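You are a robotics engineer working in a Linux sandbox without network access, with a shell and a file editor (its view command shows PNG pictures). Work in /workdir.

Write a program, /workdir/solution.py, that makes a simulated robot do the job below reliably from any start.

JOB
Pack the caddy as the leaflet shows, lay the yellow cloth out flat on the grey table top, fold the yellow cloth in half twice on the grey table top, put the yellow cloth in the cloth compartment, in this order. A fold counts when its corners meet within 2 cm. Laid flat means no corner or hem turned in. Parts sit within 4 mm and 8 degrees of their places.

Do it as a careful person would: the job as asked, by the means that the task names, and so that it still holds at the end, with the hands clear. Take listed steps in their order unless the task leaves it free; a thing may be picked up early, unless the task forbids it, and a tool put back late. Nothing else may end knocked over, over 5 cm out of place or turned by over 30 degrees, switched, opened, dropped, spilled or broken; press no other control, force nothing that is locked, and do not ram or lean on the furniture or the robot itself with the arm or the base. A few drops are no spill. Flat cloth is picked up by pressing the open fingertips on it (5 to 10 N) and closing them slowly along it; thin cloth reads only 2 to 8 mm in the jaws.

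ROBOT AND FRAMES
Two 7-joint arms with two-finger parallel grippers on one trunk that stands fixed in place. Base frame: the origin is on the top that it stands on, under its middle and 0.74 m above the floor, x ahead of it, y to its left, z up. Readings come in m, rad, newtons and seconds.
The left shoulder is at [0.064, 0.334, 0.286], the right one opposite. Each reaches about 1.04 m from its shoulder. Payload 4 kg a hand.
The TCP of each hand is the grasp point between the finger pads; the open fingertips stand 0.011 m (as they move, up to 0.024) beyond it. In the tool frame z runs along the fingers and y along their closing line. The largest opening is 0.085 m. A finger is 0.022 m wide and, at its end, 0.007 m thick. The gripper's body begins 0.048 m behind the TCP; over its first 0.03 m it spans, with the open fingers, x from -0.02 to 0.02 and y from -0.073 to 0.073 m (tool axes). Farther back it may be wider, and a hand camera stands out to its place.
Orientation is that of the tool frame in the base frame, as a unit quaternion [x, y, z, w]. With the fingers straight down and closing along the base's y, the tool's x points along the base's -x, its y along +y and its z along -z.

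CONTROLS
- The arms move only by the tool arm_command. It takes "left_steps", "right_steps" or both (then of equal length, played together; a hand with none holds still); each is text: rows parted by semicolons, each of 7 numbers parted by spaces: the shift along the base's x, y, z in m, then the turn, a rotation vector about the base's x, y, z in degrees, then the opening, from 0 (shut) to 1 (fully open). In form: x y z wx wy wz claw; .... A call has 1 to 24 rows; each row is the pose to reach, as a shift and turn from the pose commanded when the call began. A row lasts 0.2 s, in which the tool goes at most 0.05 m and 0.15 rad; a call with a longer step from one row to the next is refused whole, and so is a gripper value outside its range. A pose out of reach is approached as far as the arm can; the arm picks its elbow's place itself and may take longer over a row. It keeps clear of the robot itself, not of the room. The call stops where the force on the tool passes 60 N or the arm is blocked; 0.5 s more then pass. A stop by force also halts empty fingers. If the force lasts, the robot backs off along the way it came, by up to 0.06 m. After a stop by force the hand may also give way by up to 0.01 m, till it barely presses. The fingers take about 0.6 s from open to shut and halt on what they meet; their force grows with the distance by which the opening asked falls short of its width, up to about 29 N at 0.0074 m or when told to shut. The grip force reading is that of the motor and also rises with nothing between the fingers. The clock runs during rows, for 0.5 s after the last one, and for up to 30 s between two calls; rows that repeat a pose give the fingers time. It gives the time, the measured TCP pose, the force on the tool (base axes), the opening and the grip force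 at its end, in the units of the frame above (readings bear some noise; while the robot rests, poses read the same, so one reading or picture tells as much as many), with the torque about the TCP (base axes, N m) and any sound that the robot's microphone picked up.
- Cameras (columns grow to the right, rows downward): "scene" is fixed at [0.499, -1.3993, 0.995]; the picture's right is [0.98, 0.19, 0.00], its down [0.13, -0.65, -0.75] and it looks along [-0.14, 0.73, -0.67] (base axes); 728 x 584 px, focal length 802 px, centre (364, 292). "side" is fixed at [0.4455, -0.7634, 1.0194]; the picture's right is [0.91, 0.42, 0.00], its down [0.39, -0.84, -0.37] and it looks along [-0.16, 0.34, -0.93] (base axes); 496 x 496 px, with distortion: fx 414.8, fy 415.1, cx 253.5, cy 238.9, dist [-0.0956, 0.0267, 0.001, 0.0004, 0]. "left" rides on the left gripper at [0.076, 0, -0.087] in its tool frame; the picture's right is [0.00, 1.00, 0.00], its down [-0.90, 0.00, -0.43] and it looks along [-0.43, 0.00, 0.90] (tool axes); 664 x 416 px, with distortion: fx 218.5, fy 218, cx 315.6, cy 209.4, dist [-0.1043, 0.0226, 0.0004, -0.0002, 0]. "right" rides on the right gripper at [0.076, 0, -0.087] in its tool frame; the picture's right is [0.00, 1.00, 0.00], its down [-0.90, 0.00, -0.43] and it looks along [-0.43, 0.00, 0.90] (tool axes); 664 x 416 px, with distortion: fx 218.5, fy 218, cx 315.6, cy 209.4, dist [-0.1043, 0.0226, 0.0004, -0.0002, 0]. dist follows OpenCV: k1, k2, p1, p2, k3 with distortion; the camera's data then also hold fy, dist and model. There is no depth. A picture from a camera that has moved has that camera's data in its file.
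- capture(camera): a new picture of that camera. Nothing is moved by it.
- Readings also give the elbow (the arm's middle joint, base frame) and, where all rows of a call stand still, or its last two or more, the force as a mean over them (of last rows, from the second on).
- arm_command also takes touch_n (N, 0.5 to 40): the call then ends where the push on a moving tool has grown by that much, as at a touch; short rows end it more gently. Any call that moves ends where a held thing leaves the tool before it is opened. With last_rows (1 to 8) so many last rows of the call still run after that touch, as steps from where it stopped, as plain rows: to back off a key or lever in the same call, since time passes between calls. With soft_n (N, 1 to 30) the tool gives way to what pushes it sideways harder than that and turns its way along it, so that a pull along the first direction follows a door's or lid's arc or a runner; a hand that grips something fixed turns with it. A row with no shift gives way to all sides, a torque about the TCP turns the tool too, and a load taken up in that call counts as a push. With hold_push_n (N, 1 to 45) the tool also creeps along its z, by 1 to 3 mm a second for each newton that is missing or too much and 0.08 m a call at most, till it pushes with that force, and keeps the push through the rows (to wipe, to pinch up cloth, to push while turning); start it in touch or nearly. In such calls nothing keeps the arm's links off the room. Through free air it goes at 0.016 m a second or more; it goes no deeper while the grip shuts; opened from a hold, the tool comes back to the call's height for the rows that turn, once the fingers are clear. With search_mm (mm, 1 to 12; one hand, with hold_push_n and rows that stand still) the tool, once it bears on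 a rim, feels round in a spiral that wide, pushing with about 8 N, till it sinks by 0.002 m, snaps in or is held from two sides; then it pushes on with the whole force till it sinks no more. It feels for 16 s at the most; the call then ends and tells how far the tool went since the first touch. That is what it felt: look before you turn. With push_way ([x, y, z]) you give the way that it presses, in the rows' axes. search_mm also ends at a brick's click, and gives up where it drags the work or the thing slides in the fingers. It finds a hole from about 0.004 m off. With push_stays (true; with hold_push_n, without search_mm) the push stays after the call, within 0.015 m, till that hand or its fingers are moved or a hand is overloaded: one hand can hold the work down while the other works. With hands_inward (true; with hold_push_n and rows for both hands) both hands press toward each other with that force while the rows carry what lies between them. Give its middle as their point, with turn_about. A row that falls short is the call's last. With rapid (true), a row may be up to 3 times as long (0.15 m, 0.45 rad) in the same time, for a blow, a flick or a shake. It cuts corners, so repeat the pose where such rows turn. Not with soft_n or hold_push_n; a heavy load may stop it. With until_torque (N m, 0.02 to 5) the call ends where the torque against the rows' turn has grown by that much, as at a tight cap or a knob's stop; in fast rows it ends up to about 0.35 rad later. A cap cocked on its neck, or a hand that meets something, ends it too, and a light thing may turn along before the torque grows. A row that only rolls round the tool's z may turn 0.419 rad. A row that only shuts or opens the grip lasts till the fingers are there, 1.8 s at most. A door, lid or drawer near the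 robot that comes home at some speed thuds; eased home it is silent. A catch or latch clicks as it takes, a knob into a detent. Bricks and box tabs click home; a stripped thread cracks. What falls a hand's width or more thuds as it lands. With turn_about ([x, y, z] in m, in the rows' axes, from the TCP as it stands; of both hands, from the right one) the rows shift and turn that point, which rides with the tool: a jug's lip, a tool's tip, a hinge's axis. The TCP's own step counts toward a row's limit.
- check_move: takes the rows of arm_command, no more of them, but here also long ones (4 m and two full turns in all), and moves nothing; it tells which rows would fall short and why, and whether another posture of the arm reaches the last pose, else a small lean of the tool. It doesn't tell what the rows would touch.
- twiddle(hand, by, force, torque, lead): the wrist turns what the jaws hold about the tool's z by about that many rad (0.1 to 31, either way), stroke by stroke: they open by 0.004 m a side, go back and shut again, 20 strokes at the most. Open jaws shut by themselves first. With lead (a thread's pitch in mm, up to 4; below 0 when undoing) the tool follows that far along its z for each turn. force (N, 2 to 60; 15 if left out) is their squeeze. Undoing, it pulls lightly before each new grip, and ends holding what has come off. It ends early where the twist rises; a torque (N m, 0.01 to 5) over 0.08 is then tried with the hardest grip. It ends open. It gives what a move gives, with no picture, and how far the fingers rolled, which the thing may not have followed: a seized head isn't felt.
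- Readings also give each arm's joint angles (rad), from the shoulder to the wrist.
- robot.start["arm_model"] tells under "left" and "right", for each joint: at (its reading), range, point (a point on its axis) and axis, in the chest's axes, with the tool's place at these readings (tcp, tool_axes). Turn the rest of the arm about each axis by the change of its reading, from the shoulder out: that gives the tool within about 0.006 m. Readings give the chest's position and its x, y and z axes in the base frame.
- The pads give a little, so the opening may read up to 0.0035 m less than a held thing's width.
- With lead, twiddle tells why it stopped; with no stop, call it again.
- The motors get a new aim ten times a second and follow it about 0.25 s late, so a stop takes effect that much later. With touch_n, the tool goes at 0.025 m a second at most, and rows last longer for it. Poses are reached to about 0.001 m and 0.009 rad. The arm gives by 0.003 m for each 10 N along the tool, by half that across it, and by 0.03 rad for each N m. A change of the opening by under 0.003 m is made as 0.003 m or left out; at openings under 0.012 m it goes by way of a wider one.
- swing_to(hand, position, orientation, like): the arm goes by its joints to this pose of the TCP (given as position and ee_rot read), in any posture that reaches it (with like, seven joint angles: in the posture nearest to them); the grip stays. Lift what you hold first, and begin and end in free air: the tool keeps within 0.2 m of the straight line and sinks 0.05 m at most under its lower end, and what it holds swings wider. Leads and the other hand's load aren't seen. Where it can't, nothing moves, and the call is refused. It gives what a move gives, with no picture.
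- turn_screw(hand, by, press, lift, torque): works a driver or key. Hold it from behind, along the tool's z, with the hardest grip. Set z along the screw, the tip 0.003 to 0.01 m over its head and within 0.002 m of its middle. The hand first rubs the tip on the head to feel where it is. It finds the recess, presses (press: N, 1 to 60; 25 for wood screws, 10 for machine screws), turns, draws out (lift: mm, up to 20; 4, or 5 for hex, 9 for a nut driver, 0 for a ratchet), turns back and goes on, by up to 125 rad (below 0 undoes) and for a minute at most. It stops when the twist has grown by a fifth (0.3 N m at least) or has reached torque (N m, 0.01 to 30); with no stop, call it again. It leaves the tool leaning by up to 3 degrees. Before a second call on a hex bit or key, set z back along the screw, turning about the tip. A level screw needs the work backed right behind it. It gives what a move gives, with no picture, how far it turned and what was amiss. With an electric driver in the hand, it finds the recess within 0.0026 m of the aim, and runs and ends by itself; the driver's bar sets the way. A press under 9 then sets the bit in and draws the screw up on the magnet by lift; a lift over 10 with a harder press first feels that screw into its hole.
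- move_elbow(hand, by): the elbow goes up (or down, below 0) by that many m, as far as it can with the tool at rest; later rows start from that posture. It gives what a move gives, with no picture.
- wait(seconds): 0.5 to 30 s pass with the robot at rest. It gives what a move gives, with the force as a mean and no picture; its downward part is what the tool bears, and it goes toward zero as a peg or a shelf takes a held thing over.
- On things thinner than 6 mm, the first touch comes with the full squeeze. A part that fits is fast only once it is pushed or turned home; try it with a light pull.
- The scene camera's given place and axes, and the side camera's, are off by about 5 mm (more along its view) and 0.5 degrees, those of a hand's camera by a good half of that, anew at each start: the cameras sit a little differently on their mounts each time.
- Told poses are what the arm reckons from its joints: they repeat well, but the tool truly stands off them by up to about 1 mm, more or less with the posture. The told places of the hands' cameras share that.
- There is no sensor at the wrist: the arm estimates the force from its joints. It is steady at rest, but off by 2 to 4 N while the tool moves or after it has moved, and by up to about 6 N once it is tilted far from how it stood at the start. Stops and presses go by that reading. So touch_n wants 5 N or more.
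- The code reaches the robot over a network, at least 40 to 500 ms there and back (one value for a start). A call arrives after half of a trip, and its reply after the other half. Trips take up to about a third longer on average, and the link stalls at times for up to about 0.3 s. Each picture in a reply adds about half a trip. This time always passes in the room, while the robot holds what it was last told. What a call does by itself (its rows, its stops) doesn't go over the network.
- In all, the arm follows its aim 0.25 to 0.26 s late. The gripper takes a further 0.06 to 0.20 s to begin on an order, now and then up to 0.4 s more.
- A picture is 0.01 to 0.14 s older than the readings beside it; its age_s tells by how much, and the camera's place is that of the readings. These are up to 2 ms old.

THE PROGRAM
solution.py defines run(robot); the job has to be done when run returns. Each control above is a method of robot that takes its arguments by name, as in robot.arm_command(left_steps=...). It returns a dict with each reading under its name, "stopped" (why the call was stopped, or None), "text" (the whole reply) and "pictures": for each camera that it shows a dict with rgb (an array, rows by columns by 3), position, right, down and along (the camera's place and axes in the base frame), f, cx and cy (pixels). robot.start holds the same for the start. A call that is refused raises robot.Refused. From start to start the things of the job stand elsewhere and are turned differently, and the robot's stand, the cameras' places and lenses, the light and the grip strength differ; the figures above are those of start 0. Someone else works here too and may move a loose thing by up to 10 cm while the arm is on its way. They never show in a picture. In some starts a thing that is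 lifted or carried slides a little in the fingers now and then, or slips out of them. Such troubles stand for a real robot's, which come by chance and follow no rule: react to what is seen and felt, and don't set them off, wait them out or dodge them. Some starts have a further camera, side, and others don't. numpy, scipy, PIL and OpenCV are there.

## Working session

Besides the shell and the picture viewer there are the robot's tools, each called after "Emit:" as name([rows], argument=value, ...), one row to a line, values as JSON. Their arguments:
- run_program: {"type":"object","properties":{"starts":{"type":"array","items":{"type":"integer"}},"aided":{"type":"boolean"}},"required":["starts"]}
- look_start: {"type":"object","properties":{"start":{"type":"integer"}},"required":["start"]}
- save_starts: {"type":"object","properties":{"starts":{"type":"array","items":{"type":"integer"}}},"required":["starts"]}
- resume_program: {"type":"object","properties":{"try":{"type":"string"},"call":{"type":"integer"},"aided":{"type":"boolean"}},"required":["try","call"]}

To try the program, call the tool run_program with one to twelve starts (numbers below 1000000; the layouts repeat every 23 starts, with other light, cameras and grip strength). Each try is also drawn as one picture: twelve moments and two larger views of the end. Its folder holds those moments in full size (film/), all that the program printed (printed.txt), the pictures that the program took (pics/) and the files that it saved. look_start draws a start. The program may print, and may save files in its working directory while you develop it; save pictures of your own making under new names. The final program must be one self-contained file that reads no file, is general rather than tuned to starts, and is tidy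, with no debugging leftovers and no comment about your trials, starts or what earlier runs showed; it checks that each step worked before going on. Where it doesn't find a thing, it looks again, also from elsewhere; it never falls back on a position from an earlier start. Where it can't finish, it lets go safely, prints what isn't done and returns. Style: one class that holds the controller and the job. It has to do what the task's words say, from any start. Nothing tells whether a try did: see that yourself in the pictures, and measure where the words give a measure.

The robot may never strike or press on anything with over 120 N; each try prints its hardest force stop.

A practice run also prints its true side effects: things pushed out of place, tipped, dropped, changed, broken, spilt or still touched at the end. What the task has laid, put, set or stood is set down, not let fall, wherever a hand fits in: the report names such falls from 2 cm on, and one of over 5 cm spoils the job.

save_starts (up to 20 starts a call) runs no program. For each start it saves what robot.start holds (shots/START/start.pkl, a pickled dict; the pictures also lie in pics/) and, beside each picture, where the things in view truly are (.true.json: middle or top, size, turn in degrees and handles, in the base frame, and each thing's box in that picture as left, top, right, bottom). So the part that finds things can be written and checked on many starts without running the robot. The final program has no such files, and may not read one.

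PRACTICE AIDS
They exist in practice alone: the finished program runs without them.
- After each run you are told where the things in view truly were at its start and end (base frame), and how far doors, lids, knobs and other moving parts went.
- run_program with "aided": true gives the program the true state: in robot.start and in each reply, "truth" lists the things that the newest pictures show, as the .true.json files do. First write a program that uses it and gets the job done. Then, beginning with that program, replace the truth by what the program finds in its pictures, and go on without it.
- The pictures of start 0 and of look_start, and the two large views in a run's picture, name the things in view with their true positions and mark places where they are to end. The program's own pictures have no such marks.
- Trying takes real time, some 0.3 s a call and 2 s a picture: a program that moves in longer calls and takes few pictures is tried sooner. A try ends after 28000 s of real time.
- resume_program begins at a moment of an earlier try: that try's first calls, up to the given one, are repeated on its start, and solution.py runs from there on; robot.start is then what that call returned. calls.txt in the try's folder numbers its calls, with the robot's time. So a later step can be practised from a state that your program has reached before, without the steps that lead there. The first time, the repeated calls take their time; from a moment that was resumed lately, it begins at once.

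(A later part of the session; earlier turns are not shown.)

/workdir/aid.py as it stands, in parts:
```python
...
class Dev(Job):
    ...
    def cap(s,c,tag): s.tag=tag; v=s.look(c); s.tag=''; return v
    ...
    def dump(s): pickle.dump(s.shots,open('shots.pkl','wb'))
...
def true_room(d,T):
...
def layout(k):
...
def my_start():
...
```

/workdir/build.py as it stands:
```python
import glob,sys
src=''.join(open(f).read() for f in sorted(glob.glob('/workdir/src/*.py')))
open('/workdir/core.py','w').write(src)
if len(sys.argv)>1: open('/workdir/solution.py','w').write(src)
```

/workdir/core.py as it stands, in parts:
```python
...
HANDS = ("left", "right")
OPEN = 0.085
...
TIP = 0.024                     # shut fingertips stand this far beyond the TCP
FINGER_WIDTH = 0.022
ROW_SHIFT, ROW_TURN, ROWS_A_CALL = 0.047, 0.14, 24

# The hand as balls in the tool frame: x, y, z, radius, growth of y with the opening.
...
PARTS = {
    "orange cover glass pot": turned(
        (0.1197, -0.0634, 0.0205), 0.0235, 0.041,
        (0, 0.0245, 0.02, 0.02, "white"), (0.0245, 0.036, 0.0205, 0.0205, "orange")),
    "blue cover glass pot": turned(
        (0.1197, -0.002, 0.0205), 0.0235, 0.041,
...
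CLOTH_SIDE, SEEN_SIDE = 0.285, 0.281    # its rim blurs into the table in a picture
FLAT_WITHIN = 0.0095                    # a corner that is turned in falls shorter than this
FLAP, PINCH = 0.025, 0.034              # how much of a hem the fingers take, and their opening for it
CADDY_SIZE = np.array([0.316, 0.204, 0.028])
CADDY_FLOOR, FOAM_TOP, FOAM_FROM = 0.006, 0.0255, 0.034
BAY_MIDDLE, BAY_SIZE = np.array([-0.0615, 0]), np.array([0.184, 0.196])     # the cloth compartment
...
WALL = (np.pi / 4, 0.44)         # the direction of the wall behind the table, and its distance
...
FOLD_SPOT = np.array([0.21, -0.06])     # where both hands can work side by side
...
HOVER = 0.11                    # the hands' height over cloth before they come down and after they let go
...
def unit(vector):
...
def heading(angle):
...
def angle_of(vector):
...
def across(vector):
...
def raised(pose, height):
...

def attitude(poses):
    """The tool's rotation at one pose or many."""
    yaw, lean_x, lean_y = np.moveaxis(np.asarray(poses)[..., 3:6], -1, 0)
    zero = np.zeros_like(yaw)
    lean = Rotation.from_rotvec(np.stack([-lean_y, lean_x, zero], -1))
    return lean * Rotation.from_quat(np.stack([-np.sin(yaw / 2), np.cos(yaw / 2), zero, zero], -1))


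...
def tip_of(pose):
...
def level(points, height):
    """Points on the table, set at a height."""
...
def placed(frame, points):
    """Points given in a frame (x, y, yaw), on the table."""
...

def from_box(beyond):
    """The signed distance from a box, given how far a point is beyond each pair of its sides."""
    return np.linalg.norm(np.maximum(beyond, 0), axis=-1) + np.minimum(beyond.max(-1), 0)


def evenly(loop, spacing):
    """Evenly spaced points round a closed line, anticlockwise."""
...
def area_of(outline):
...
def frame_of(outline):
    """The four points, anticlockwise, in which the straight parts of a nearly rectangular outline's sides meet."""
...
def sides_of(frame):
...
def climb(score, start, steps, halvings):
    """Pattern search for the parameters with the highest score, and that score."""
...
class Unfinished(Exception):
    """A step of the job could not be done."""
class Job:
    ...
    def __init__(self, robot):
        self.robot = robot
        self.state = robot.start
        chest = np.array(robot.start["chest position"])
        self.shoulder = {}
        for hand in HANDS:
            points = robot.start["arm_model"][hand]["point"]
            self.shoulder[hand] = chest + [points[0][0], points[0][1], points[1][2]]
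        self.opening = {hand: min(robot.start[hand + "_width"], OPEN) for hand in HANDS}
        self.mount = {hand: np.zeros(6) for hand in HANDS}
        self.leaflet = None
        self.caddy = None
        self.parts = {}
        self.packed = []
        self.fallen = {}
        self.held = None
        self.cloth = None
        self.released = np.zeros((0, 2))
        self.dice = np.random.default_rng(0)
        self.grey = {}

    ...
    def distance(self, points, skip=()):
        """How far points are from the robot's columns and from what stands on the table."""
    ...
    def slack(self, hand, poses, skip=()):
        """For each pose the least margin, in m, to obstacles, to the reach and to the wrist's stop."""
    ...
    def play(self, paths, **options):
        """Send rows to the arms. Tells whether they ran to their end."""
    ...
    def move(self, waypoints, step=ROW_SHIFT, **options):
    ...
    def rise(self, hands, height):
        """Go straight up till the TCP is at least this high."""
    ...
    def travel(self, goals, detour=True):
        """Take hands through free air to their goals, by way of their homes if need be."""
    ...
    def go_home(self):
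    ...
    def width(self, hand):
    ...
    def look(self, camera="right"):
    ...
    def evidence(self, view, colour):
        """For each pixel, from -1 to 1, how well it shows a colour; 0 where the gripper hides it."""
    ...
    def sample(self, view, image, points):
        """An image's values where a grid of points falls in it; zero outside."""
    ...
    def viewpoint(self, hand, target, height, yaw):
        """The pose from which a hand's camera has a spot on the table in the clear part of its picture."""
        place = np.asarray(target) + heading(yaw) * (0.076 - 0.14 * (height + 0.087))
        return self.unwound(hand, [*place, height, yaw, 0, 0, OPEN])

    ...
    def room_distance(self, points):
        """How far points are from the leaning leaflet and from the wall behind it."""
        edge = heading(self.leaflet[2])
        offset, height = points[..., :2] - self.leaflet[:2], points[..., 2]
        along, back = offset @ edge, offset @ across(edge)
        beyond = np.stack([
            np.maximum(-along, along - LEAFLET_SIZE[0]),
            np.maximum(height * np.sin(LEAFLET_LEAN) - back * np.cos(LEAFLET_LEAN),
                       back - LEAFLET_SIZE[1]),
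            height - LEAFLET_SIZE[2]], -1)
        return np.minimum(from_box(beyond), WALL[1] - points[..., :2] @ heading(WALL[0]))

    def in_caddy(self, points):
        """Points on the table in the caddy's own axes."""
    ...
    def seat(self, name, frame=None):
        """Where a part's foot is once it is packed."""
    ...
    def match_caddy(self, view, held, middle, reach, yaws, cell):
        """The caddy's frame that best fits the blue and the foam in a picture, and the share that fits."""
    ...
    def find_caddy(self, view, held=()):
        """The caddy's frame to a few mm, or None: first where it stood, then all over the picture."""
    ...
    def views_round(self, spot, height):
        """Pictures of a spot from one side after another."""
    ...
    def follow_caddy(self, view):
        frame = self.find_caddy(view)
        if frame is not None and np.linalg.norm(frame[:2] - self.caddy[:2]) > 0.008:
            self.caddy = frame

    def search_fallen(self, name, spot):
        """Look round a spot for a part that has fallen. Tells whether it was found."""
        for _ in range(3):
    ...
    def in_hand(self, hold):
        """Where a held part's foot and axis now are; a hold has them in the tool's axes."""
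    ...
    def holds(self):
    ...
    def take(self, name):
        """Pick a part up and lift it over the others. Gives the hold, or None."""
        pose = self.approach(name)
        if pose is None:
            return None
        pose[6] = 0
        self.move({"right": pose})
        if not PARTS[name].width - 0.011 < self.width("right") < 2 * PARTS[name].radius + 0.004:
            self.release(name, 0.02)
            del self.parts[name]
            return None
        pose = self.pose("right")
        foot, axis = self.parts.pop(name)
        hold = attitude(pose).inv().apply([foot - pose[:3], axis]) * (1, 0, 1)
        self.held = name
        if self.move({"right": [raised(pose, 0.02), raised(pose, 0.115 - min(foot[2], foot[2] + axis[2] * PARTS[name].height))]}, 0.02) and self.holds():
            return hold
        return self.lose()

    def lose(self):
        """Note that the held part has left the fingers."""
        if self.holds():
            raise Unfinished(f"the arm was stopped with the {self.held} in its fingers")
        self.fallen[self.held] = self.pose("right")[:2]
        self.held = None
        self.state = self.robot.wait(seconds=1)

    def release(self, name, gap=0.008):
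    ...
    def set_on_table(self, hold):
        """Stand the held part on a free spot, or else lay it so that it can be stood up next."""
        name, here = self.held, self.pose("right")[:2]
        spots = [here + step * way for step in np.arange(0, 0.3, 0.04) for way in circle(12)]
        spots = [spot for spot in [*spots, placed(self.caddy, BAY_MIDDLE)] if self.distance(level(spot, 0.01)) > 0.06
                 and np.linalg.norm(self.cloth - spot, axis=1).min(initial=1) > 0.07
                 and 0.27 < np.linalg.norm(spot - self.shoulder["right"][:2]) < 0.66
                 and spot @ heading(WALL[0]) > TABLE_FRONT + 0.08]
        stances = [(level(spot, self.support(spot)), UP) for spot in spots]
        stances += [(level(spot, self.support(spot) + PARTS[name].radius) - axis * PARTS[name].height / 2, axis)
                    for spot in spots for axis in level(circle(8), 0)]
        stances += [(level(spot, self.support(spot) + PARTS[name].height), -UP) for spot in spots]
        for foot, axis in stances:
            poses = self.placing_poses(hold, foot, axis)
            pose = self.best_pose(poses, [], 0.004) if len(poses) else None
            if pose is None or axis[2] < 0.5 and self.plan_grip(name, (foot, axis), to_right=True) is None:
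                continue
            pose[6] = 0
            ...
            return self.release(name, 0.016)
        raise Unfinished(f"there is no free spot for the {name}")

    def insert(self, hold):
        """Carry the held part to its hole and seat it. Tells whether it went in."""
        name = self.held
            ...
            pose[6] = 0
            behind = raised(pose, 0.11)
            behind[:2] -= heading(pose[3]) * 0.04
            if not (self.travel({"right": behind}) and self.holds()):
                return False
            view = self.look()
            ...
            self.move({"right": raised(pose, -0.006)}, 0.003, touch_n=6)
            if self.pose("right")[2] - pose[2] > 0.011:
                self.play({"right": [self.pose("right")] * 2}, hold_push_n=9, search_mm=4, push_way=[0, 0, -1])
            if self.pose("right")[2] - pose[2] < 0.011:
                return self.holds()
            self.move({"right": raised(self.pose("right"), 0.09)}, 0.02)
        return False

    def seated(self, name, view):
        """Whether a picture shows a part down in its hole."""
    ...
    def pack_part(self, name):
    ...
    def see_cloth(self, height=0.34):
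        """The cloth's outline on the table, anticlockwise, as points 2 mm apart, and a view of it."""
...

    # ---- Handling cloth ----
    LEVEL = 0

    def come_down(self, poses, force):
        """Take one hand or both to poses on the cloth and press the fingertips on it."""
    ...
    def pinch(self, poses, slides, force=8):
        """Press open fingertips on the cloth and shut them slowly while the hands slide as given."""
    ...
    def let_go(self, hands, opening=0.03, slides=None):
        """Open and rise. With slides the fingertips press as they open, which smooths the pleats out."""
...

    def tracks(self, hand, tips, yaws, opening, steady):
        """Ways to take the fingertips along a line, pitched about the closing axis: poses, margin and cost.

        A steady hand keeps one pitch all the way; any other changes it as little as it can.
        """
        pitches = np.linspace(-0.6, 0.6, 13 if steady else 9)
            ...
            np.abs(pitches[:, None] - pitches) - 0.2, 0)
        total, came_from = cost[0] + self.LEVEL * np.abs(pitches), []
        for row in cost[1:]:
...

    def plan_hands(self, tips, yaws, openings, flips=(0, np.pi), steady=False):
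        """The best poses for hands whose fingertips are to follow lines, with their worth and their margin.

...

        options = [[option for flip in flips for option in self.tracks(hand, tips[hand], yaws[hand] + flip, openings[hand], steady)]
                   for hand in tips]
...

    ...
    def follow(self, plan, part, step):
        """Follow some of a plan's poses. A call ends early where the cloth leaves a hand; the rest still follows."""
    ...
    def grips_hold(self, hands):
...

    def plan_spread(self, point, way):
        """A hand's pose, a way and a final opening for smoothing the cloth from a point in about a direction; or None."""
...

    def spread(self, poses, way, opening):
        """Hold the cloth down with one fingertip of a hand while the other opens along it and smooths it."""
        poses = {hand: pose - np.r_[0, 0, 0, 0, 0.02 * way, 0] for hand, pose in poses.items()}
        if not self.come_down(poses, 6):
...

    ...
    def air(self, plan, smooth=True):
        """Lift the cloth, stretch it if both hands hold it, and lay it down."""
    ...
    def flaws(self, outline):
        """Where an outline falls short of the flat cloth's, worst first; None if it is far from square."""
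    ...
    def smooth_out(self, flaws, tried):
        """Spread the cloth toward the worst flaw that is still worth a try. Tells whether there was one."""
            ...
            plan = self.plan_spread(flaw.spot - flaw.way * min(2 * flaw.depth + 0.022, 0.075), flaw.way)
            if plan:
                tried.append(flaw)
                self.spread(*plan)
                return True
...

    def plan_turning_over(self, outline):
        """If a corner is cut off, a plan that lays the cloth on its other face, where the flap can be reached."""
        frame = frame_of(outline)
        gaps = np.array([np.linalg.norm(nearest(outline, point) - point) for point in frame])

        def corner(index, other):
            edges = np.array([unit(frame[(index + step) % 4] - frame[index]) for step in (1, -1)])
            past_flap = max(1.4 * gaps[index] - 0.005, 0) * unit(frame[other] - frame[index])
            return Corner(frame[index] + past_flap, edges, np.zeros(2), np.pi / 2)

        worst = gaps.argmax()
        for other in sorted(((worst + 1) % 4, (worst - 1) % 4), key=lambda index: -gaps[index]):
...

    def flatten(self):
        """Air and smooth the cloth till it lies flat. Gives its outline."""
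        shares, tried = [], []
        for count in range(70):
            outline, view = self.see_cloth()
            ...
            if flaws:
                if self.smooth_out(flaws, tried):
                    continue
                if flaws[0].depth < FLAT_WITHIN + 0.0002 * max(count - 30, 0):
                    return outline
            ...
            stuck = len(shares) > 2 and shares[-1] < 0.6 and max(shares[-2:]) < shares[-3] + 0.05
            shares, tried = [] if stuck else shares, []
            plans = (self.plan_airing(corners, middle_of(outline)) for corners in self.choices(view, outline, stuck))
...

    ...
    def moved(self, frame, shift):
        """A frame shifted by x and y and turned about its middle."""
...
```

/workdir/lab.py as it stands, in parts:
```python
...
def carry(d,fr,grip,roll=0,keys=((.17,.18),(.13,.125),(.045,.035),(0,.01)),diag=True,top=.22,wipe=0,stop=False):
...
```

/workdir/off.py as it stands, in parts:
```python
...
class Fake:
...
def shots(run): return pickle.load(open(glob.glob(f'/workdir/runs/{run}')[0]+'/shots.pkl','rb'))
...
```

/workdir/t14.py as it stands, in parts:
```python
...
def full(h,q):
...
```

View /workdir/v/a.png

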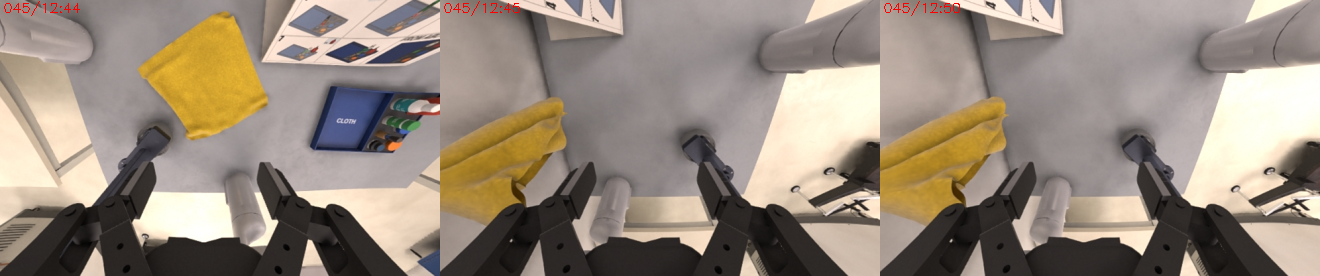

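```bash
cd /workdir && cp -r src src_bak_061 && cat > src/i_fold.py <<'E'

    # ---- Folding and stowing ----

    def room_for(self, frames):
        """The least distance of the rims of frames from what stands on the table."""
        frames = np.asarray(frames)
        return self.distance(level(np.linspace(frames, np.roll(frames, 1, -2), 9), 0.0)).min()

    def slide(self, frame, shift):
        """Press open fingers on the middle of the cloth and shift and turn it on the table."""
        count = 2 + int(np.linalg.norm(shift * (1, 1, 0.15)) / 0.012)
        track = np.r_[frame.mean(0), 0] + np.outer(np.linspace(0, 1, count), shift)
        longest = np.roll(frame, -sides_of(frame).argmax(), 0)
        _, margin, paths = max((self.plan_hands(
            {hand: level(track[:, :2], 0)}, {hand: track[:, 2] + angle_of(longest[1] - longest[0])},
            {hand: [OPEN] * count}, steady=True) for hand in HANDS), key=lambda plan: plan[0])
        (hand, path), = paths.items()
        if margin > 0 and self.come_down({hand: path[0]}, 6):
            self.play({hand: path - path[0] + self.pose(hand)}, hold_push_n=6)
            self.cloth = track[-1:, :2]
            self.loose = [heading(angle_of(way) + shift[2]) for way in self.loose]

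    def best_shift(self, frame, planner):
        """The worth of the best shift and turn of a frame for the step that a planner plans, and that shift."""
        def worth(shift):
            room = self.room_for([moved(frame, shift * share) for share in np.linspace(0.2, 1, 9)])
            return (planner(moved(frame, shift))["worth"] + min(room - 0.005, 0)
                    - 0.01 * np.linalg.norm(shift * (1, 1, 0.1)))

        turn = (np.pi - angle_of(frame[1] - frame[0])) % np.pi
        starts = [np.r_[FOLD_SPOT - frame.mean(0), angle] for angle in (turn, turn - np.pi) if abs(angle) < 2.2]
        return climb(worth, max([np.zeros(3), *starts], key=worth), (0.02, 0.02, 0.15), 2)[::-1]

    def get_ready(self, outline, frames_of, planner):
        """Slide the cloth to where the hands have room for the next step. Gives the plan for that step, or None."""
        for slides in range(4):
            frames = frames_of(frame_of(outline))
            plan = max(map(planner, frames), key=lambda plan: plan["worth"], default=None)
            if plan is None or plan["worth"] > 0.006 or slides == 3 or slides and plan["margin"] > 0.005:
                break
            worth, shift, frame = max(((*self.best_shift(frame, planner), frame) for frame in frames),
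                                      key=lambda option: option[0])
            if worth < plan["worth"] + 0.003:
                break
            self.slide(frame, shift)
            outline, _ = self.see_cloth()
        return plan if plan and plan["margin"] > -0.003 else None

    def plan_fold(self, frame):
        """A plan to carry the first two corners of a frame over to the other two.

        Its poses are the pinch, the arc, and the beginning, middle and end of the stroke that smooths the hem.
        """
        folds = len(self.loose)
        forward, line = unit(frame[2:].sum(0) - frame[:2].sum(0)), unit(frame[1] - frame[0])
        flap, opening, stroke = FLAP[folds], PINCH[folds], min(2 * FLAP[folds] + 0.01, OPEN)
        lines = []
        for corner, target, inward in ((frame[0], frame[3], line), (frame[1], frame[2], -line)):
            start = corner + flap * forward + INSET[folds] * inward
            end = target - (flap + 0.002) * forward + INSET[folds] * inward
            arc = [[*(start + (end - start) * share), height * (CLOTH_SIDE / 2 - flap)] for share, height in ARC]
            lines.append(np.array([[*(start - forward * opening / 2), 0], *arc, [*end, 0.008 + 0.004 * folds],
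                                   *level(end + np.outer(np.linspace(0, stroke / 2, 3) - flap, forward), 0)]))
        yaws = dict.fromkeys(HANDS, np.full(len(lines[0]), angle_of(across(forward))))
        openings = dict.fromkeys(HANDS, [opening, *[0] * (len(ARC) + 2), stroke / 2, stroke])
        worth, margin, paths = max((self.plan_hands(dict(zip(hands, lines)), yaws, openings, steady=True)
                                    for hands in (HANDS, HANDS[::-1])), key=lambda plan: plan[0])
        return {"worth": worth, "margin": margin, "paths": paths, "frame": frame, "forward": forward}

    def left_lying(self, hands, spots):
        """The share of spots on the table on which the cameras of hands still see cloth."""
        yellow = seen = 0
        for hand in hands:
            view = self.look(hand)
            yellow = yellow + self.sample(view, self.evidence(view, "yellow"), level(spots, 0.002))
            seen = seen + self.sample(view, view["free"], level(spots, 0.002))
        return np.sum((yellow > 0.5 * seen) & (seen > 0.9)) / max(np.sum(seen > 0.9), 1)

    def raise_hem(self, plan):
        """Pinch a hem at its two corners and raise it a little. Lays it back unless all its layers came along.

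        The outer fingers stand on the table and push the hem up against the inner ones, which stay on the cloth.
        """
        forward, frame, paths = plan["forward"], plan["frame"], plan["paths"]
        slides = dict.fromkeys(HANDS, forward * paths["left"][0][6] / 2)
        if self.pinch({hand: leaned(path[0], -ROLL[len(self.loose)] * forward) for hand, path in paths.items()}, slides):
            self.follow(plan, slice(1, 3), 0.02)
            band = np.linspace(frame[0], frame[1], 40) + np.linspace(0.003, 0.04, 12)[:, None, None] * forward
            if self.grips_hold(HANDS) and self.left_lying(HANDS, band) < 0.06:
                return True
            self.move({hand: [path[1], raised(path[1], 0.004 - ARC[0][1] * 0.11)] for hand, path in paths.items()}, 0.02)
        self.let_go(HANDS, 0.045, dict.fromkeys(HANDS, -0.022 * forward))
        return False

    def turn_over(self, plan):
        """Carry a raised hem over to the far hem and smooth it down there. Tells whether the grips held."""
        forward, paths = plan["forward"], plan["paths"]
        self.follow(plan, slice(3, -3), 0.02)
        held = self.grips_hold(HANDS)
        self.move({hand: [self.pose(hand) + np.r_[forward * gap / 2, 0, 0, 0, 0, gap] for gap in (0.012, 0.024, 0.024)]
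                   for hand in HANDS})
        self.cloth = (plan["frame"].mean(0) + forward * CLOTH_SIDE / 4)[None]
        self.loose.append(forward)
        if held:
            self.spread({hand: path[-3] for hand, path in paths.items()}, forward, paths["left"][-1][6])
        return held

    def hems_of(self, frame):
        """A frame, begun at each of the sides that a fold across its length may carry."""
        return [np.roll(frame, -k, 0) for k in range(4) if sides_of(frame)[k - 1] > 0.2]

    def has_size(self, outline):
        """Whether an outline is the rectangle that the folds so far give if their corners meet."""
        frame = frame_of(outline)
        sides = sides_of(frame)
        wanted = np.where(sides > 0.2, SEEN_SIDE, SEEN_SIDE / 2)
        return (np.sum(sides > 0.2) == 4 - 2 * len(self.loose) and np.abs(sides - wanted).max() < 0.012
                and area_of(outline) > 0.94 * area_of(frame))

    def fold(self, outline):
        """Fold the cloth in half. Gives its new outline, or None if the fold came out badly."""
        for _ in range(3):
            plan = self.get_ready(outline, self.hems_of, self.plan_fold)
            if plan is None:
                return None
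            raised_well = self.raise_hem(plan)
            if raised_well and not self.turn_over(plan):
                return None
            outline, _ = self.see_cloth()
            if not self.has_size(outline):
                return None
            if raised_well:
                return outline
        return None

    def from_loose_corner(self, frame):
        """The frame of the folded cloth, begun at the corner where its own four corners lie."""
        return [np.roll(frame, -np.argmax(frame @ np.sum(self.loose, 0)), 0)]

    def plan_stow(self, frame):
        """A plan to gather the first corner of the folded cloth, to lift it and to lay it into its compartment."""
        middle, bay = frame.mean(0), placed(self.caddy, BAY_MIDDLE)
        outward = unit(frame[0] - middle)
        start = frame[0] - 0.03 * outward
        plans = []
        for quarter in range(4):
            ahead = heading(self.caddy[2] + np.pi / 4 + quarter * np.pi / 2)
            turn = (angle_of(ahead) - angle_of(outward) + np.pi) % (2 * np.pi) - np.pi
            end = bay + (np.linalg.norm(start - middle) - 0.005) * ahead
            keys = [(start, 0, 0), (start - 0.005 * outward, 0, 0.025), (start - 0.04 * outward, 0, 0.06),
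                    (middle, 0, 0.12), (middle, 0, 0.22)]
            keys += [(middle + (end - 0.17 * ahead - middle) * share, turn * share, 0.22) for share in np.linspace(0, 1, 9)[1:]]
            keys += [(end - back * ahead, turn, CADDY_FLOOR + height)
                     for back, height in ((0.17, 0.18), (0.13, 0.125), (0.045, 0.035), (0, 0.01))]
            worth, margin, paths = self.plan_hands(
                {"right": np.array([[*spot, height] for spot, _, height in keys])},
                {"right": angle_of(outward) + np.array([key[1] for key in keys])}, {"right": OPEN}, upright=2)
            plans.append({"worth": worth, "margin": margin, "paths": paths, "frame": frame, "forward": ahead})
        return max(plans, key=lambda plan: plan["worth"])

    def stow(self, outline):
        """Put the folded cloth into its compartment. Tells whether it lies there folded."""
        plan = self.get_ready(outline, self.from_loose_corner, self.plan_stow)
        if plan is None:
            return False
        frame, path, ahead = plan["frame"], plan["paths"]["right"], plan["forward"]
        if not self.pinch({"right": path[0]}, {"right": np.zeros(2)}):
            self.let_go(["right"], OPEN)
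            return False
        self.follow(plan, slice(1, 3), 0.02)
        self.follow(plan, slice(3, -4), 0.03)
        self.follow(plan, slice(-4, None), 0.02)
        self.cloth = placed(self.caddy, BAY_MIDDLE)[None]
        self.loose = [heading(angle_of(ahead) + turn) for turn in (np.pi / 4, -np.pi / 4)]
        self.let_go(["right"], 0.024)
        plan = self.plan_spread(tip_of(path[-1])[:2] - 0.045 * ahead, ahead, (0.07, 0.06), CADDY_FLOOR)
        if plan:
            self.spread(*plan)
        outline, _ = self.see_cloth()
        return self.has_size(outline) and from_box(np.abs(self.in_caddy(outline) - BAY_MIDDLE) - BAY_SIZE / 2).max() < 0.002

    # ---- The job ----

    def put_cloth_away(self):
        """Lay the cloth flat, fold it twice and stow it; after a step that came out badly, begin again."""
        for _ in range(6):
            self.loose = []
            outline = self.flatten()
            while outline is not None and len(self.loose) < 2:
                outline = self.fold(outline)
            if outline is not None and self.stow(outline):
                return
        raise Unfinished("the cloth could not be folded and stowed")

    def leave(self):
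        """Set down what the hands hold and take them clear of the work."""
        if self.held:
            self.lose()
        self.move({hand: np.r_[self.pose(hand)[:6], max(self.opening[hand], 0.04)] for hand in HANDS})
        self.rise(HANDS, 0.2)
        self.go_home()

    def run(self):
        steps = [("look the table over", self.survey), ("pack the caddy", self.pack),
                 ("lay out, fold and stow the cloth", self.put_cloth_away)]
        try:
            while steps:
                steps[0][1]()
                steps.pop(0)
        except Unfinished as trouble:
            print(f"Not done: {'; '.join(name for name, _ in steps)} ({trouble}).")
        self.leave()
E
python3 - <<'E'
import re
def sub(f,a,b,n=1):
    s=open(f).read(); assert s.count(a)>=1,(f,a); open(f,'w').write(s.replace(a,b,n))
sub('src/a_head.py','FLAP, PINCH = 0.025, 0.034              # how much of a hem the fingers take, and their opening for it\n',
'''# For the first and the second fold: how much of the hem the fingers take, their opening for it, how far
# they stand in from the sides, and the roll that sets the outer finger down on the table beside the cloth.
FLAP, PINCH, INSET, ROLL = (0.03, 0.03), (0.038, 0.04), (0.012, 0.015), (0.03, 0.06)
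ARC = ((0.03, 0.22), (0.2, 0.6), (0.5, 0.85), (0.8, 0.63), (0.96, 0.3))     # a hem's way over: along and up
''')
sub('src/b_geom.py','def attitude(poses):','''def leaned(pose, lean):
    """A pose leaned a little more, about its fingertips."""
    return pose + np.r_[TIP * lean, 0, 0, lean, 0]


def attitude(poses):''')
sub('src/b_geom.py','def from_box(beyond):','''def moved(points, shift):
    """Points shifted by x and y and turned about their middle."""
    return placed(np.r_[points.mean(0), 0] + shift, points - points.mean(0))


def from_box(beyond):''')
sub('src/c_control.py','        self.released = np.zeros((0, 2))\n','        self.released = np.zeros((0, 2))\n        self.loose = []     # for each fold, the direction of the side where its hems lie\n')
g='src/g_cloth.py'
sub(g,'    LEVEL = 0\n','')
sub(g,'def tracks(self, hand, tips, yaws, opening, steady):','def tracks(self, hand, tips, yaws, opening, steady, upright):')
sub(g,'''any other changes it as little as it can.
''','''any other changes it as little as it can,
        and begins the more upright the higher that weight is.
''')
sub(g,'self.LEVEL * np','upright * np')
sub(g,'flips=(0, np.pi), steady=False):','flips=(0, np.pi), steady=False, upright=0):')
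sub(g,'openings[hand], steady)]','openings[hand], steady, upright)]')
s=open(g).read(); a=s.index('    def plan_spread'); b=s.index('    def spread')
s=s[:a]+'''    def plan_spread(self, point, way, openings=(OPEN, 0.06), height=0):
        """A hand's pose, a way and a final opening for smoothing the cloth from a point in about a direction; or None."""
        for opening, turn in itertools.product(openings, (0, 0.35, -0.35, 0.7, -0.7)):
            ahead, stages = heading(angle_of(way) + turn), np.linspace(0, opening, 7)
            tips = level(point + 0.04 * (way - ahead) + np.outer(stages / 2, ahead), height)
            _, margin, paths = max((self.plan_hands(
                {hand: tips}, {hand: np.full(7, angle_of(across(ahead)))}, {hand: stages}, steady=True)
                for hand in HANDS), key=lambda plan: plan[0])
            if margin > 0.003:
                return {hand: path[0] for hand, path in paths.items()}, ahead, opening
        return None

'''+s[b:]
s=s.replace('{hand: pose - np.r_[0, 0, 0, 0, 0.02 * way, 0] for','{hand: leaned(pose, -0.02 * way) for')
open(g,'w').write(s)
sub('src/e_room.py','return np.minimum(from_box(beyond), WALL','return np.minimum(from_box(beyond) - 0.005, WALL')
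h='src/h_flat.py'
sub(h,'''                if self.smooth_out(flaws, tried):
                    continue
''','''                frame = frame_of(outline)
                if self.room_for(frame) < 0.03 and not slid:
                    slid = True
                    self.slide(frame, climb(lambda shift: min(self.room_for(moved(frame, shift)), 0.05) - 0.1 * np.linalg.norm(
                        shift * (1, 1, 0.15)), np.zeros(3), (0.02, 0.02, 0.1), 2)[0])
                    continue
                if self.smooth_out(flaws, tried):
                    continue
''')
sub(h,'shares, tried = [], []\n','shares, tried, slid, idle = [], [], False, 0\n')
sub(h,'shares, tried = [] if stuck else shares, []','shares, tried, slid = [] if stuck else shares, [], False')
sub(h,'''            if plan:
                self.air(plan)
        raise''','''            idle = 0 if plan else idle + 1
            if idle == 3:
                break
            if plan:
                self.air(plan)
        raise''')
p='src/f_pack.py'
sub(p,'''        """Note that the held part has left the fingers."""
        if self.holds():
            raise Unfinished(f"the arm was stopped with the {self.held} in its fingers")
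        self.fallen[self.held] = self.pose("right")[:2]
        self.held = None
''','''        """Note that the held part has left the fingers. If they still have it by some piece, set it down."""
        name, pose = self.held, self.pose("right")
        if self.holds():
            self.move({"right": raised(pose, 0.03 - pose[2])}, 0.005, touch_n=6)
            self.release(name, 0.02)
        self.fallen[name] = pose[:2]
        self.held = None
''')
sub(p,'''        raise Unfinished(f"there is no free spot for the {name}")''','''        return self.lose()''')
sub(p,'''            behind = raised(pose, 0.11)
            behind[:2] -= heading(pose[3]) * 0.04
            if not (self.travel({"right": behind}) and self.holds()):
''','''            if not (self.travel({"right": self.before_hole(name, pose)}) and self.holds()):
''')
sub(p,'''            self.caddy = frame
            if np.linalg.norm(self.seat(name) - before) > 0.012:
                continue
''','''            if np.linalg.norm(self.seat(name, frame) - before) > 0.012:
                self.caddy = self.find_caddy_again(hold)
                continue
            self.caddy = frame
''')
sub(p,'''            if self.pose("right")[2] - pose[2] > 0.011:
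                self.play({"right": [self.pose("right")] * 2}, hold_push_n=9, search_mm=4, push_way=[0, 0, -1])
            if self.pose("right")[2] - pose[2] < 0.011:
                return self.holds()
            self.move({"right": raised(self.pose("right"), 0.09)}, 0.02)
        return False
''','''            if self.pose("right")[2] - pose[2] > 0.005:
                self.play({"right": [self.pose("right")] * 2}, hold_push_n=9, search_mm=4, push_way=[0, 0, -1])
            if self.pose("right")[2] - pose[2] < 0.005:
                return self.holds()
            self.move({"right": raised(self.pose("right"), 0.1)}, 0.02)
            break
        return False
''')
sub(p,'    def insert(self, hold):','''    def before_hole(self, name, pose):
        """A pose above a part's seat from which the camera sees the hole past the part."""
        above = raised(pose, 0.11)
        eye, ray = above[:3] + attitude(above).apply(CAMERA_AT), attitude(above).apply([0.15, 0, 1])
        shift = self.seat(name)[:2] - (eye + ray * (FOAM_TOP - eye[2]) / ray[2])[:2]
        poses = above + np.outer((1, 0.75, 0.5, 0.25, 0), np.r_[shift, np.zeros(5)])
        return poses[np.argmax(self.slack("right", poses) > 0.005)]

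    def find_caddy_again(self, hold):
        """The caddy's frame by the best of the views from several sides, while the hand holds a part."""
        matches = []
        for view in itertools.islice(self.views_round(self.caddy[:2], 0.28), 3):
            held = [(self.held, *self.in_hand(hold))]
            frame = self.find_caddy(view, held)
            if frame is not None:
                matches.append(self.match_caddy(view, held, frame[:2], 0.004, frame[2:], 0.002))
        return max(matches, key=lambda match: match[1], default=[self.caddy])[0]

    def insert(self, hold):''')
s=open(p).read()
s+='''
    def pack(self):
        for name in PARTS:
            self.pack_part(name)
'''
open(p,'w').write(s)
sub('src/d_sight.py','[*place, height, yaw, 0, 0, OPEN])','[*place, height, yaw, 0, 0, 0 if self.held else OPEN])')
sub('src/a_head.py','FINGER_WIDTH = 0.022\n','FINGER_WIDTH = 0.022\nCAMERA_AT = np.array([0.076, 0, -0.087])     # a hand\'s camera in its tool frame\n')
E
python3 build.py; python3 - <<'E'
from core import *
p=np.array([0,0,.16,0,0,0,0.]); eye=p[:3]+attitude(p).apply(CAMERA_AT); print(eye,attitude(p).apply([-.15,0,1]))
E
grep -n "viewpoint" -A4 src/d_sight.py | head
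```

```text
[-0.076  0.     0.247] [ 0.15  0.   -1.  ]
103:    def viewpoint(self, hand, target, height, yaw):
104-        """The pose from which a hand's camera has a spot on the table in the clear part of its picture."""
105-        place = np.asarray(target) + heading(yaw) * (0.076 - 0.14 * (height + 0.087))
106-        return self.unwound(hand, [*place, height, yaw, 0, 0, 0 if self.held else OPEN])
```

```bash
cd /workdir && python3 - <<'E'
def sub(f,a,b,n=1):
    s=open(f).read(); assert s.count(a)>=1,(f,a); open(f,'w').write(s.replace(a,b,n))
p='src/f_pack.py'
sub(p,'apply([0.15, 0, 1])','apply([-0.2, 0, 1])')
sub(p,'''            if self.pose("right")[2] - pose[2] < 0.005:
                return self.holds()
            self.move({"right": raised(self.pose("right"), 0.1)}, 0.02)
            break
''','''            short = self.pose("right")[2] - pose[2]
            if short < 0.005:
                return self.holds()
            self.move({"right": raised(pose, 0.11)}, 0.02)
            if short < 0.014:       # it wedged in the hole's mouth and may have tipped in the fingers
                break
''')
sub(p,'''    def pack(self):
        for name in PARTS:
            self.pack_part(name)
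''','''    def pack(self):
        """Pack the parts in the leaflet's order, and see from above that all of them sit in their holes."""
        for _ in range(3):
            for name in PARTS:
                if name not in self.packed:
                    self.pack_part(name)
            doubted = list(PARTS)
            for view in self.views_round(placed(self.caddy, (0.095, 0)), 0.2):
                self.follow_caddy(view)
                doubted = [name for name in doubted if not self.seated(name, view)]
                if not doubted:
                    return
            for name in doubted:
                self.packed.remove(name)
                self.fallen[name] = self.seat(name)[:2]
        raise Unfinished("some parts do not stay in their holes")
''')
E
python3 build.py
cat > full.py <<'E'
"""the whole job with a compact trace"""
from aid import *
import core
def mm(x): return ' '.join(','.join(str(int(round(v*1000))) for v in np.atleast_1d(r)) for r in x)
class D(Dev):
    n=0; CAP=1150; TWICE=True
    def C(s): return np.array(s.truth['yellow cloth']['own_corners'])
    def scene(s,tag): s.tag=tag; s.robot.capture(camera='scene'); s.tag=''
    def see_cloth(s,*a,**k):
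        if s.state['time']>s.CAP: raise Unfinished('time cap')
        s.tag=f'S{s.n}'; o,v=Dev.see_cloth(s,*a,**k); s.shots[-1]['outline']=o; s.tag=''; s.shot=s.shots[-1]; s.n+=1
        if s.flat:
            f=s.flaws(o); print(f" {area_of(o)/.285**2*100:.0f}"+(f"g{f[0].depth*1000:.0f}" if f else ''),end='')
        return o,v
    flat=False
    def pack(s):
        Dev.pack(s); print(f"packed {s.state['time']:.0f}s",[n[:5] for n in s.fallen],end='')
    def flatten(s):
        s.flat=True; o=Dev.flatten(s); s.flat=False; C=s.C()
        print(f"\nflat[{s.robot.n}] S{s.n-1} sides",mm(sides_of(C[:,:2])),'z',mm(C[:,2]),end=''); return o
    def spread(s,*a):
        if s.flat: print('s',end='')
        Dev.spread(s,*a)
    def slide(s,fr,sh): print('>' if s.flat else f' >{np.degrees(sh[2]):.0f}',end=''); Dev.slide(s,fr,sh)
    def air(s,plan,smooth=True):
        s.shot['grips']=list(plan['grips'].values()); print('F' if not smooth else 'aA'[len(plan['grips'])-1],end=''); Dev.air(s,plan,smooth)
    def lay(s,plan,*a):
        r=Dev.lay(s,plan,*a)
        if not r: print('!',end='')
        return r
    def raise_hem(s,plan):
        s.plan=plan; C=s.C(); s.near=[i for i in range(4) if (C[i,:2]-plan['frame'].mean(0))@plan['forward']<0]; s.C0=C
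        print(f"\nf{len(s.loose)+1}[{s.robot.n}] m{plan['margin']*1000:.0f} p",*[f"{np.hypot(*p[0][4:6]):.1f}" for p in plan['paths'].values()],end='')
        r=Dev.raise_hem(s,plan); print('' if r else ' MISS',end=''); return r
    def left_lying(s,hands,spots):
        s.tag='low'; x=Dev.left_lying(s,hands,spots); s.tag=''; s.shots[-1]['spots']=spots; C=s.C()
        print(f" w{mm([[s.width(h)*10 for h in HANDS]])} lying {x:.2f} z",mm([C[s.near,2]]),end='')
        return x if not s.USE_TRUTH else float(C[s.near,2].min()<.03)
    USE_TRUTH=True
    def offsets(s):
        C=s.C(); f=s.plan['forward']; far=[i for i in range(4) if i not in s.near]
        if len(s.loose)==1:
            R=[]
            for i in s.near:
                j=min(far,key=lambda j:np.linalg.norm(C[i]-C[j])); e=(C[i]-C[j])[:2]; out=across(f)*np.sign((C[j]-C.mean(0))[:2]@across(f))
                R.append((e@f,e@out,C[i,2]))
            return mm(R)
        E=C[:,:2]-C[far,:2].mean(0); return mm(np.c_[E@f,E@s.loose[0],C[:,2]][far+s.near])+f' max {s.worst():.0f}'
    def worst(s): C=s.C(); return np.linalg.norm(C[:,None,:2]-C[:,:2],axis=2).max()*1000
    def close(s,tag):
        for h in HANDS: s.cap(h,tag)
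    def turn_over(s,plan):
        r=Dev.turn_over(s,plan); s.close(f'w{len(s.loose)}a'); print(' |',s.offsets(),'' if r else 'LOST',end='')
        if r and s.TWICE:
            s.spread({h:p[-3] for h,p in plan['paths'].items()},plan['forward'],plan['paths']['left'][-1][6]); s.close(f'w{len(s.loose)}b'); print('|',s.offsets(),end='')
        return r
    def has_size(s,o):
        r=Dev.has_size(s,o); fr=frame_of(o); print(f' | S{s.n-1}',mm([sides_of(fr)]),f'{area_of(o)/area_of(fr):.2f}','ok' if r else 'BAD',end=''); return r
    def follow(s,plan,part,step):
        Dev.follow(s,plan,part,step)
        if len(s.loose)==2 and list(plan['paths'])==['right']:
            if part==slice(1,3):
                s.close('K'); s.scene('K'); print(f" m{plan['margin']*1000:.0f} p{np.hypot(*plan['paths']['right'][0][4:6]):.2f} w{s.width('right')*1e4:.0f} z",mm([s.C()[:,2]]),end='')
    def stow(s,o):
        print(f'\nstow[{s.robot.n}]',end=''); r=Dev.stow(s,o); C=s.C()
        print(' K',mm(np.c_[s.in_caddy(C[:,:2])-BAY_MIDDLE,C[:,2]]),f'max {s.worst():.0f}','DONE' if r else 'redo',end=''); return r
def start(robot,**k):
    d=D(robot); vars(d).update(k)
    try: d.run()
    except Exception: traceback.print_exc()
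    print(f" end {d.state['time']:.0f}s"); d.dump()
E
cat > solution.py <<'E'
import sys; sys.path.insert(0,'/workdir')
from full import *
def run(robot):
    v=my_start()%3
    core.FLAP,core.PINCH,core.ROLL=[((.03,.03),(.038,.04),(.03,.06)),((.037,.037),(.045,.047),(.03,.055)),((.041,.03),(.034,.045),(0,.085))][v]
    print('V',v,end=' '); start(robot)
E
cat > dryrun.py <<'E'
"""dry run of solution.py: kinematic robot, synthetic cloth frame. usage: dryrun.py start [yaw x y]"""
import os,sys,copy
from ca import *
import dry,aid,solution
from aid import true_room
st=int(sys.argv[1]); A=list(map(float,sys.argv[2:]))+[0,.22,0][len(sys.argv)-2:]
S0=shots('041_start1')[6]
FR=[placed(np.r_[A[1],A[2],np.radians(A[0])],np.array([(1,1),(-1,1),(-1,-1),(1,-1)])*.1405)]; OWN=[FR[0].copy()]
def truth(): return [dict(name='yellow cloth',own_corners=level(OWN[0],.05).tolist(),lies_open=1)]
class Rob(dry.R):
    start=Fake(st).start
    def capture(s,camera): return {'pictures':{camera:S0['pic']},'truth':truth()}
    def arm_command(s,**k):
        r=dry.R.arm_command(s,**k); r.pop('truth',None); return r
rob=Rob(None)
def survey(d): true_room(d,layout(st)); d.packed=list(PARTS); d.cloth=np.array([[.15,-.18]]); d.rise(HANDS,.36); d.go_home()
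def see(d,*a,**k):
    d.rise(HANDS,HOVER); d.go_home(); v=d.look(); d.cloth=evenly(FR[0],.002); return d.cloth,v
J=core.Job; _s,_t,_l=J.slide,J.turn_over,J.let_go
def slide(d,fr,sh):
    c=d.cloth; _s(d,fr,sh)
    if c is d.cloth: return print(' NOSLIDE',end='')
    m=FR[0].mean(0); FR[0]=moved(FR[0],sh); OWN[0]=placed(np.r_[m,0]+sh,OWN[0]-m)
def turn_over(d,plan):
    r=_t(d,plan); f=plan['forward']; m=FR[0].mean(0)
    for X,k in((FR,1),(OWN,2)): X[0]=X[0]-k*np.outer(np.minimum((X[0]-m)@f,0),f)
    return r
def let_go(d,hands,opening=.03,slides=None):
    _l(d,hands,opening,slides)
    if opening==.024: FR[0]=placed(d.caddy,BAY_MIDDLE+np.array([(1,1),(-1,1),(-1,-1),(1,-1)])*.071)
J.slide,J.turn_over,J.let_go=slide,turn_over,let_go; J.left_lying=lambda d,h,s:[d.look(x) for x in h] and 0
_i=aid.Dev.__init__
def init(d,r): _i(d,r); rob.j=d
aid.Dev.__init__=init
J.survey=survey; J.see_cloth=see; J.pack=lambda *a,**k:True
os.makedirs(f'/tmp/dry_start{st}',exist_ok=True); os.chdir(f'/tmp/dry_start{st}'); solution.run(rob)
E
time python3 dryrun.py 1 10
```

```text
V 1 packed 0s [] 97g1> 97g1
flat[16] S1 sides 281 281 281 281 z 50 50 50 50 >-10
f1[26] m24 p 0.0 0.1 w20,20 lying 0.00 z 50,50 | 0,0,50 0,0,50 | 0,0,50 0,0,50 | S3 281,140,281,140 1.00 ok >-47
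f2[66] m6 p 0.2 0.1 w20,20 lying 0.00 z 50,50 | 0,0,50 0,0,50 0,0,50 0,0,50 max 0 | 0,0,50 0,0,50 0,0,50 0,0,50 max 0 | S5 141,140,140,141 1.00 ok
stow[95] m16 p0.15 w20 z 50,50,50,50 | S6 142,142,142,142 1.00 ok K -156,-40,50 -156,-40,50 -156,-40,50 -156,-40,50 max 0 DONE end 0s
real	0m13.267s
user	0m13.246s
sys	0m0.127s
```

```bash
cd /workdir && (for k in 0 2 3 4 5 6 7 8 9 10 11; do echo $k $(python3 dryrun.py $k $((k*17%90)) .23 0.0 2>&1 | tr '\n' ' ' | sed -E 's/\| [-0-9, ]*(max 0 )?//g; s/w20(,20)? (lying 0.00 )?z [50,]*//g; s/sides.*z 50 50 50 50//; s/K -.*max 0//; s/S[0-9]+ [0-9,]* 1.00//g; s/packed 0s ..//'); done > /tmp/d1.txt &
for k in 12 13 14 15 16 17 18 19 20 21 22; do echo $k $(python3 dryrun.py $k $((k*17%90)) .23 0.0 2>&1 | tr '\n' ' ' | sed -E 's/\| [-0-9, ]*(max 0 )?//g; s/w20(,20)? (lying 0.00 )?z [50,]*//g; s/sides.*z 50 50 50 50//; s/K -.*max 0//; s/S[0-9]+ [0-9,]* 1.00//g; s/packed 0s ..//'); done > /tmp/d2.txt; wait); cut -c1-260 /tmp/d1.txt /tmp/d2.txt
```

```text
Still running in the background as job /tmp/bash_jobs.1000/8cb0ea3407e0 (pid 11048).
```

```bash
cd /workdir && cut -c1-300 /tmp/d1.txt /tmp/d2.txt; ps aux | grep dryrun | head -4
```

```text
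0 V 0 97g1 flat[4] S0 >-9 f1[12] m31 p 0.0 0.1 ok >-51 f2[49] m8 p 0.2 0.1 ok stow[76] m34 p0.00 ok DONE end 0s
2 V 2 97g1> 97g1 flat[14] S1 >13 NOSLIDE f1[18] m8 p 0.3 0.0 ok >-25 f2[55] m8 p 0.1 0.2 ok stow[82] redo 24a 24a 24a 24a 24a 24a 24a 24a 24a 24a 24a 24a 24a 24a 24a 24a 24a 24a 24a 24a 24a 24a 24a 24a 24a 24a 24a 24a 24a 24a 24a 24a 24a 24a 24a 24a 24a 24a 24a 24a 24a 24a 24a 24a 24a 24a 24a 24a 24
3 V 0 97g1> 97g1 flat[12] S1 >19 f1[20] m16 p 0.0 0.0 ok >90 f2[57] m8 p 0.2 0.1 ok stow[84] m24 p0.30 ok DONE end 0s
4 V 1 97g1> 97g1 flat[16] S1 >13 f1[26] m10 p 0.0 0.1 ok >-81 f2[66] m6 p 0.2 0.1 ok stow[94] m34 p0.30 ok DONE end 0s
5 V 2 97g1 flat[4] S0 >-9 f1[12] m14 p 0.0 0.0 ok >65 f2[49] m8 p 0.1 0.2 MISS ok f2[53] m8 p 0.1 0.2 MISS ok f2[57] m8 p 0.1 0.2 MISS ok 49A 49A 49a 49A 49A 49a 49A 49A 49a 49A 49A 49a 49A 49A 49a 49A 49A 49a 49A 49A 49a 49A 49A 49a 49A 49A 49a 49A 49A 49a 49A 49A 49a 49A 49A 49a 49A 49A 49a 49A 49
6 V 0 97g1> 97g1 flat[16] S1 >-1 f1[26] m20 p 0.0 0.1 ok >-90 f2[66] m8 p 0.1 0.2 ok stow[94] m34 p0.00 ok DONE end 0s
7 V 1 97g1> 97g1 flat[16] S1 >-18 f1[26] m24 p 0.0 0.1 ok >73 f2[66] m6 p 0.1 0.2 ok stow[94] m34 p0.00 ok DONE end 0s
8 V 2 97g1> 97g1 flat[12] S1 f1[12] m17 p 0.0 0.1 ok >-26 f2[49] m8 p 0.1 0.2 ok stow[76] m34 p0.00 ok DONE end 0s
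9 V 0 97g1> 97g1 flat[12] S1 >9 f1[20] m27 p 0.0 0.0 ok >80 f2[57] m8 p 0.2 0.1 ok stow[84] m34 p0.00 ok DONE end 0s
10 V 1 97g1> 97g1 flat[16] S1 >0 f1[26] m0 p 0.0 0.0 ok >109 NOSLIDE >109 NOSLIDE >109 NOSLIDE 49A 49A 49a 49A 49A 49a 49A 49A 49a 49A 49A 49a 49A 49A 49a 49A 49A 49a 49A 49A 49a 49A 49A 49a 49A 49A 49a 49A 49A 49a 49A 49A 49a 49A 49A 49a 49A 49A 49a 49A 49A 49a 49A 49A 49a 49A 49A 49a 49A 49A 49a 4
12 V 0 97g1> 97g1 flat[12] S1 >-13 f1[20] m8 p 0.0 0.1 ok >-90 f2[57] m8 p 0.2 0.1 ok stow[84] m10 p0.30 ok DONE end 0s
13 V 1 97g1> 97g1 flat[16] S1 >46 f1[26] m37 p 0.1 0.0 ok >-47 f2[66] m6 p 0.1 0.2 ok stow[94] m32 p0.00 ok DONE end 0s
14 V 2 97g1> 97g1 flat[16] S1 >26 f1[26] m-0 p 0.1 0.1 ok >90 f2[66] m1 p 0.2 0.0 ok stow[94] m16 p0.45 ok DONE end 0s
15 V 0 97g1> 97g1 flat[12] S1 >4 f1[20] m11 p 0.0 0.0 ok >84 f2[56] m8 p 0.2 0.1 ok stow[83] m21 p0.15 ok DONE end 0s
16 V 1 97g1 flat[4] S0 >-2 f1[12] m15 p 0.0 0.0 ok >69 f2[49] m6 p 0.2 0.1 ok stow[76] m30 p0.60 ok DONE end 0s
17 V 2 97g1> 97g1 flat[16] S1 >-9 f1[26] m11 p 0.0 0.0 ok >80 f2[65] m8 p 0.2 0.1 ok stow[93] m21 p0.15 ok K 597,17,50 597,17,50 597,17,50 597,17,50 max 0 DONE end 0s
18 V 0 97g1> 97g1 flat[15] S1 >57 NOSLIDE >57 NOSLIDE >57 NOSLIDE f1[33] m1 p 0.3 0.0 ok >-50 f2[73] m8 p 0.1 0.2 ok stow[101] redo 24a 24a 24a 24a 24a 24a 24a 24a 24a 24a 24a 24a 24a 24a 24a 24a 24a 24a 24a 24a 24a 24a 24a 24a 24a 24a 24a 24a 24a 24a 24a 24a 24a 24a 24a 24a 24a 24a 24a 24a 24a 24a 
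19 V 1 97g1> 97g1 flat[16] S1 >4 f1[26] m12 p 0.0 0.0 ok >68 f2[66] m6 p 0.1 0.2 MISS ok f2[72] m6 p 0.1 0.2 MISS ok f2[78] m6 p 0.1 0.2 MISS ok 49A 49A 49a 49A 49A 49a 49A 49A 49a 49A 49A 49a 49A 49A 49a 49A 49A 49a 49A 49A 49a 49A 49A 49a 49A 49A 49a 49A 49A 49a 49A 49A 49a 49A 49A 49a 49A 49A 49a
20 V 2 97g1> 97g1 flat[12] S1 >9 f1[20] m36 p 0.1 0.0 ok >-50 f2[57] m8 p 0.1 0.2 ok stow[84] m34 p0.00 ok DONE end 0s
agent    11216  0.0  0.0   4320  2648 ?        S    21:17   0:00 grep dryrun
```

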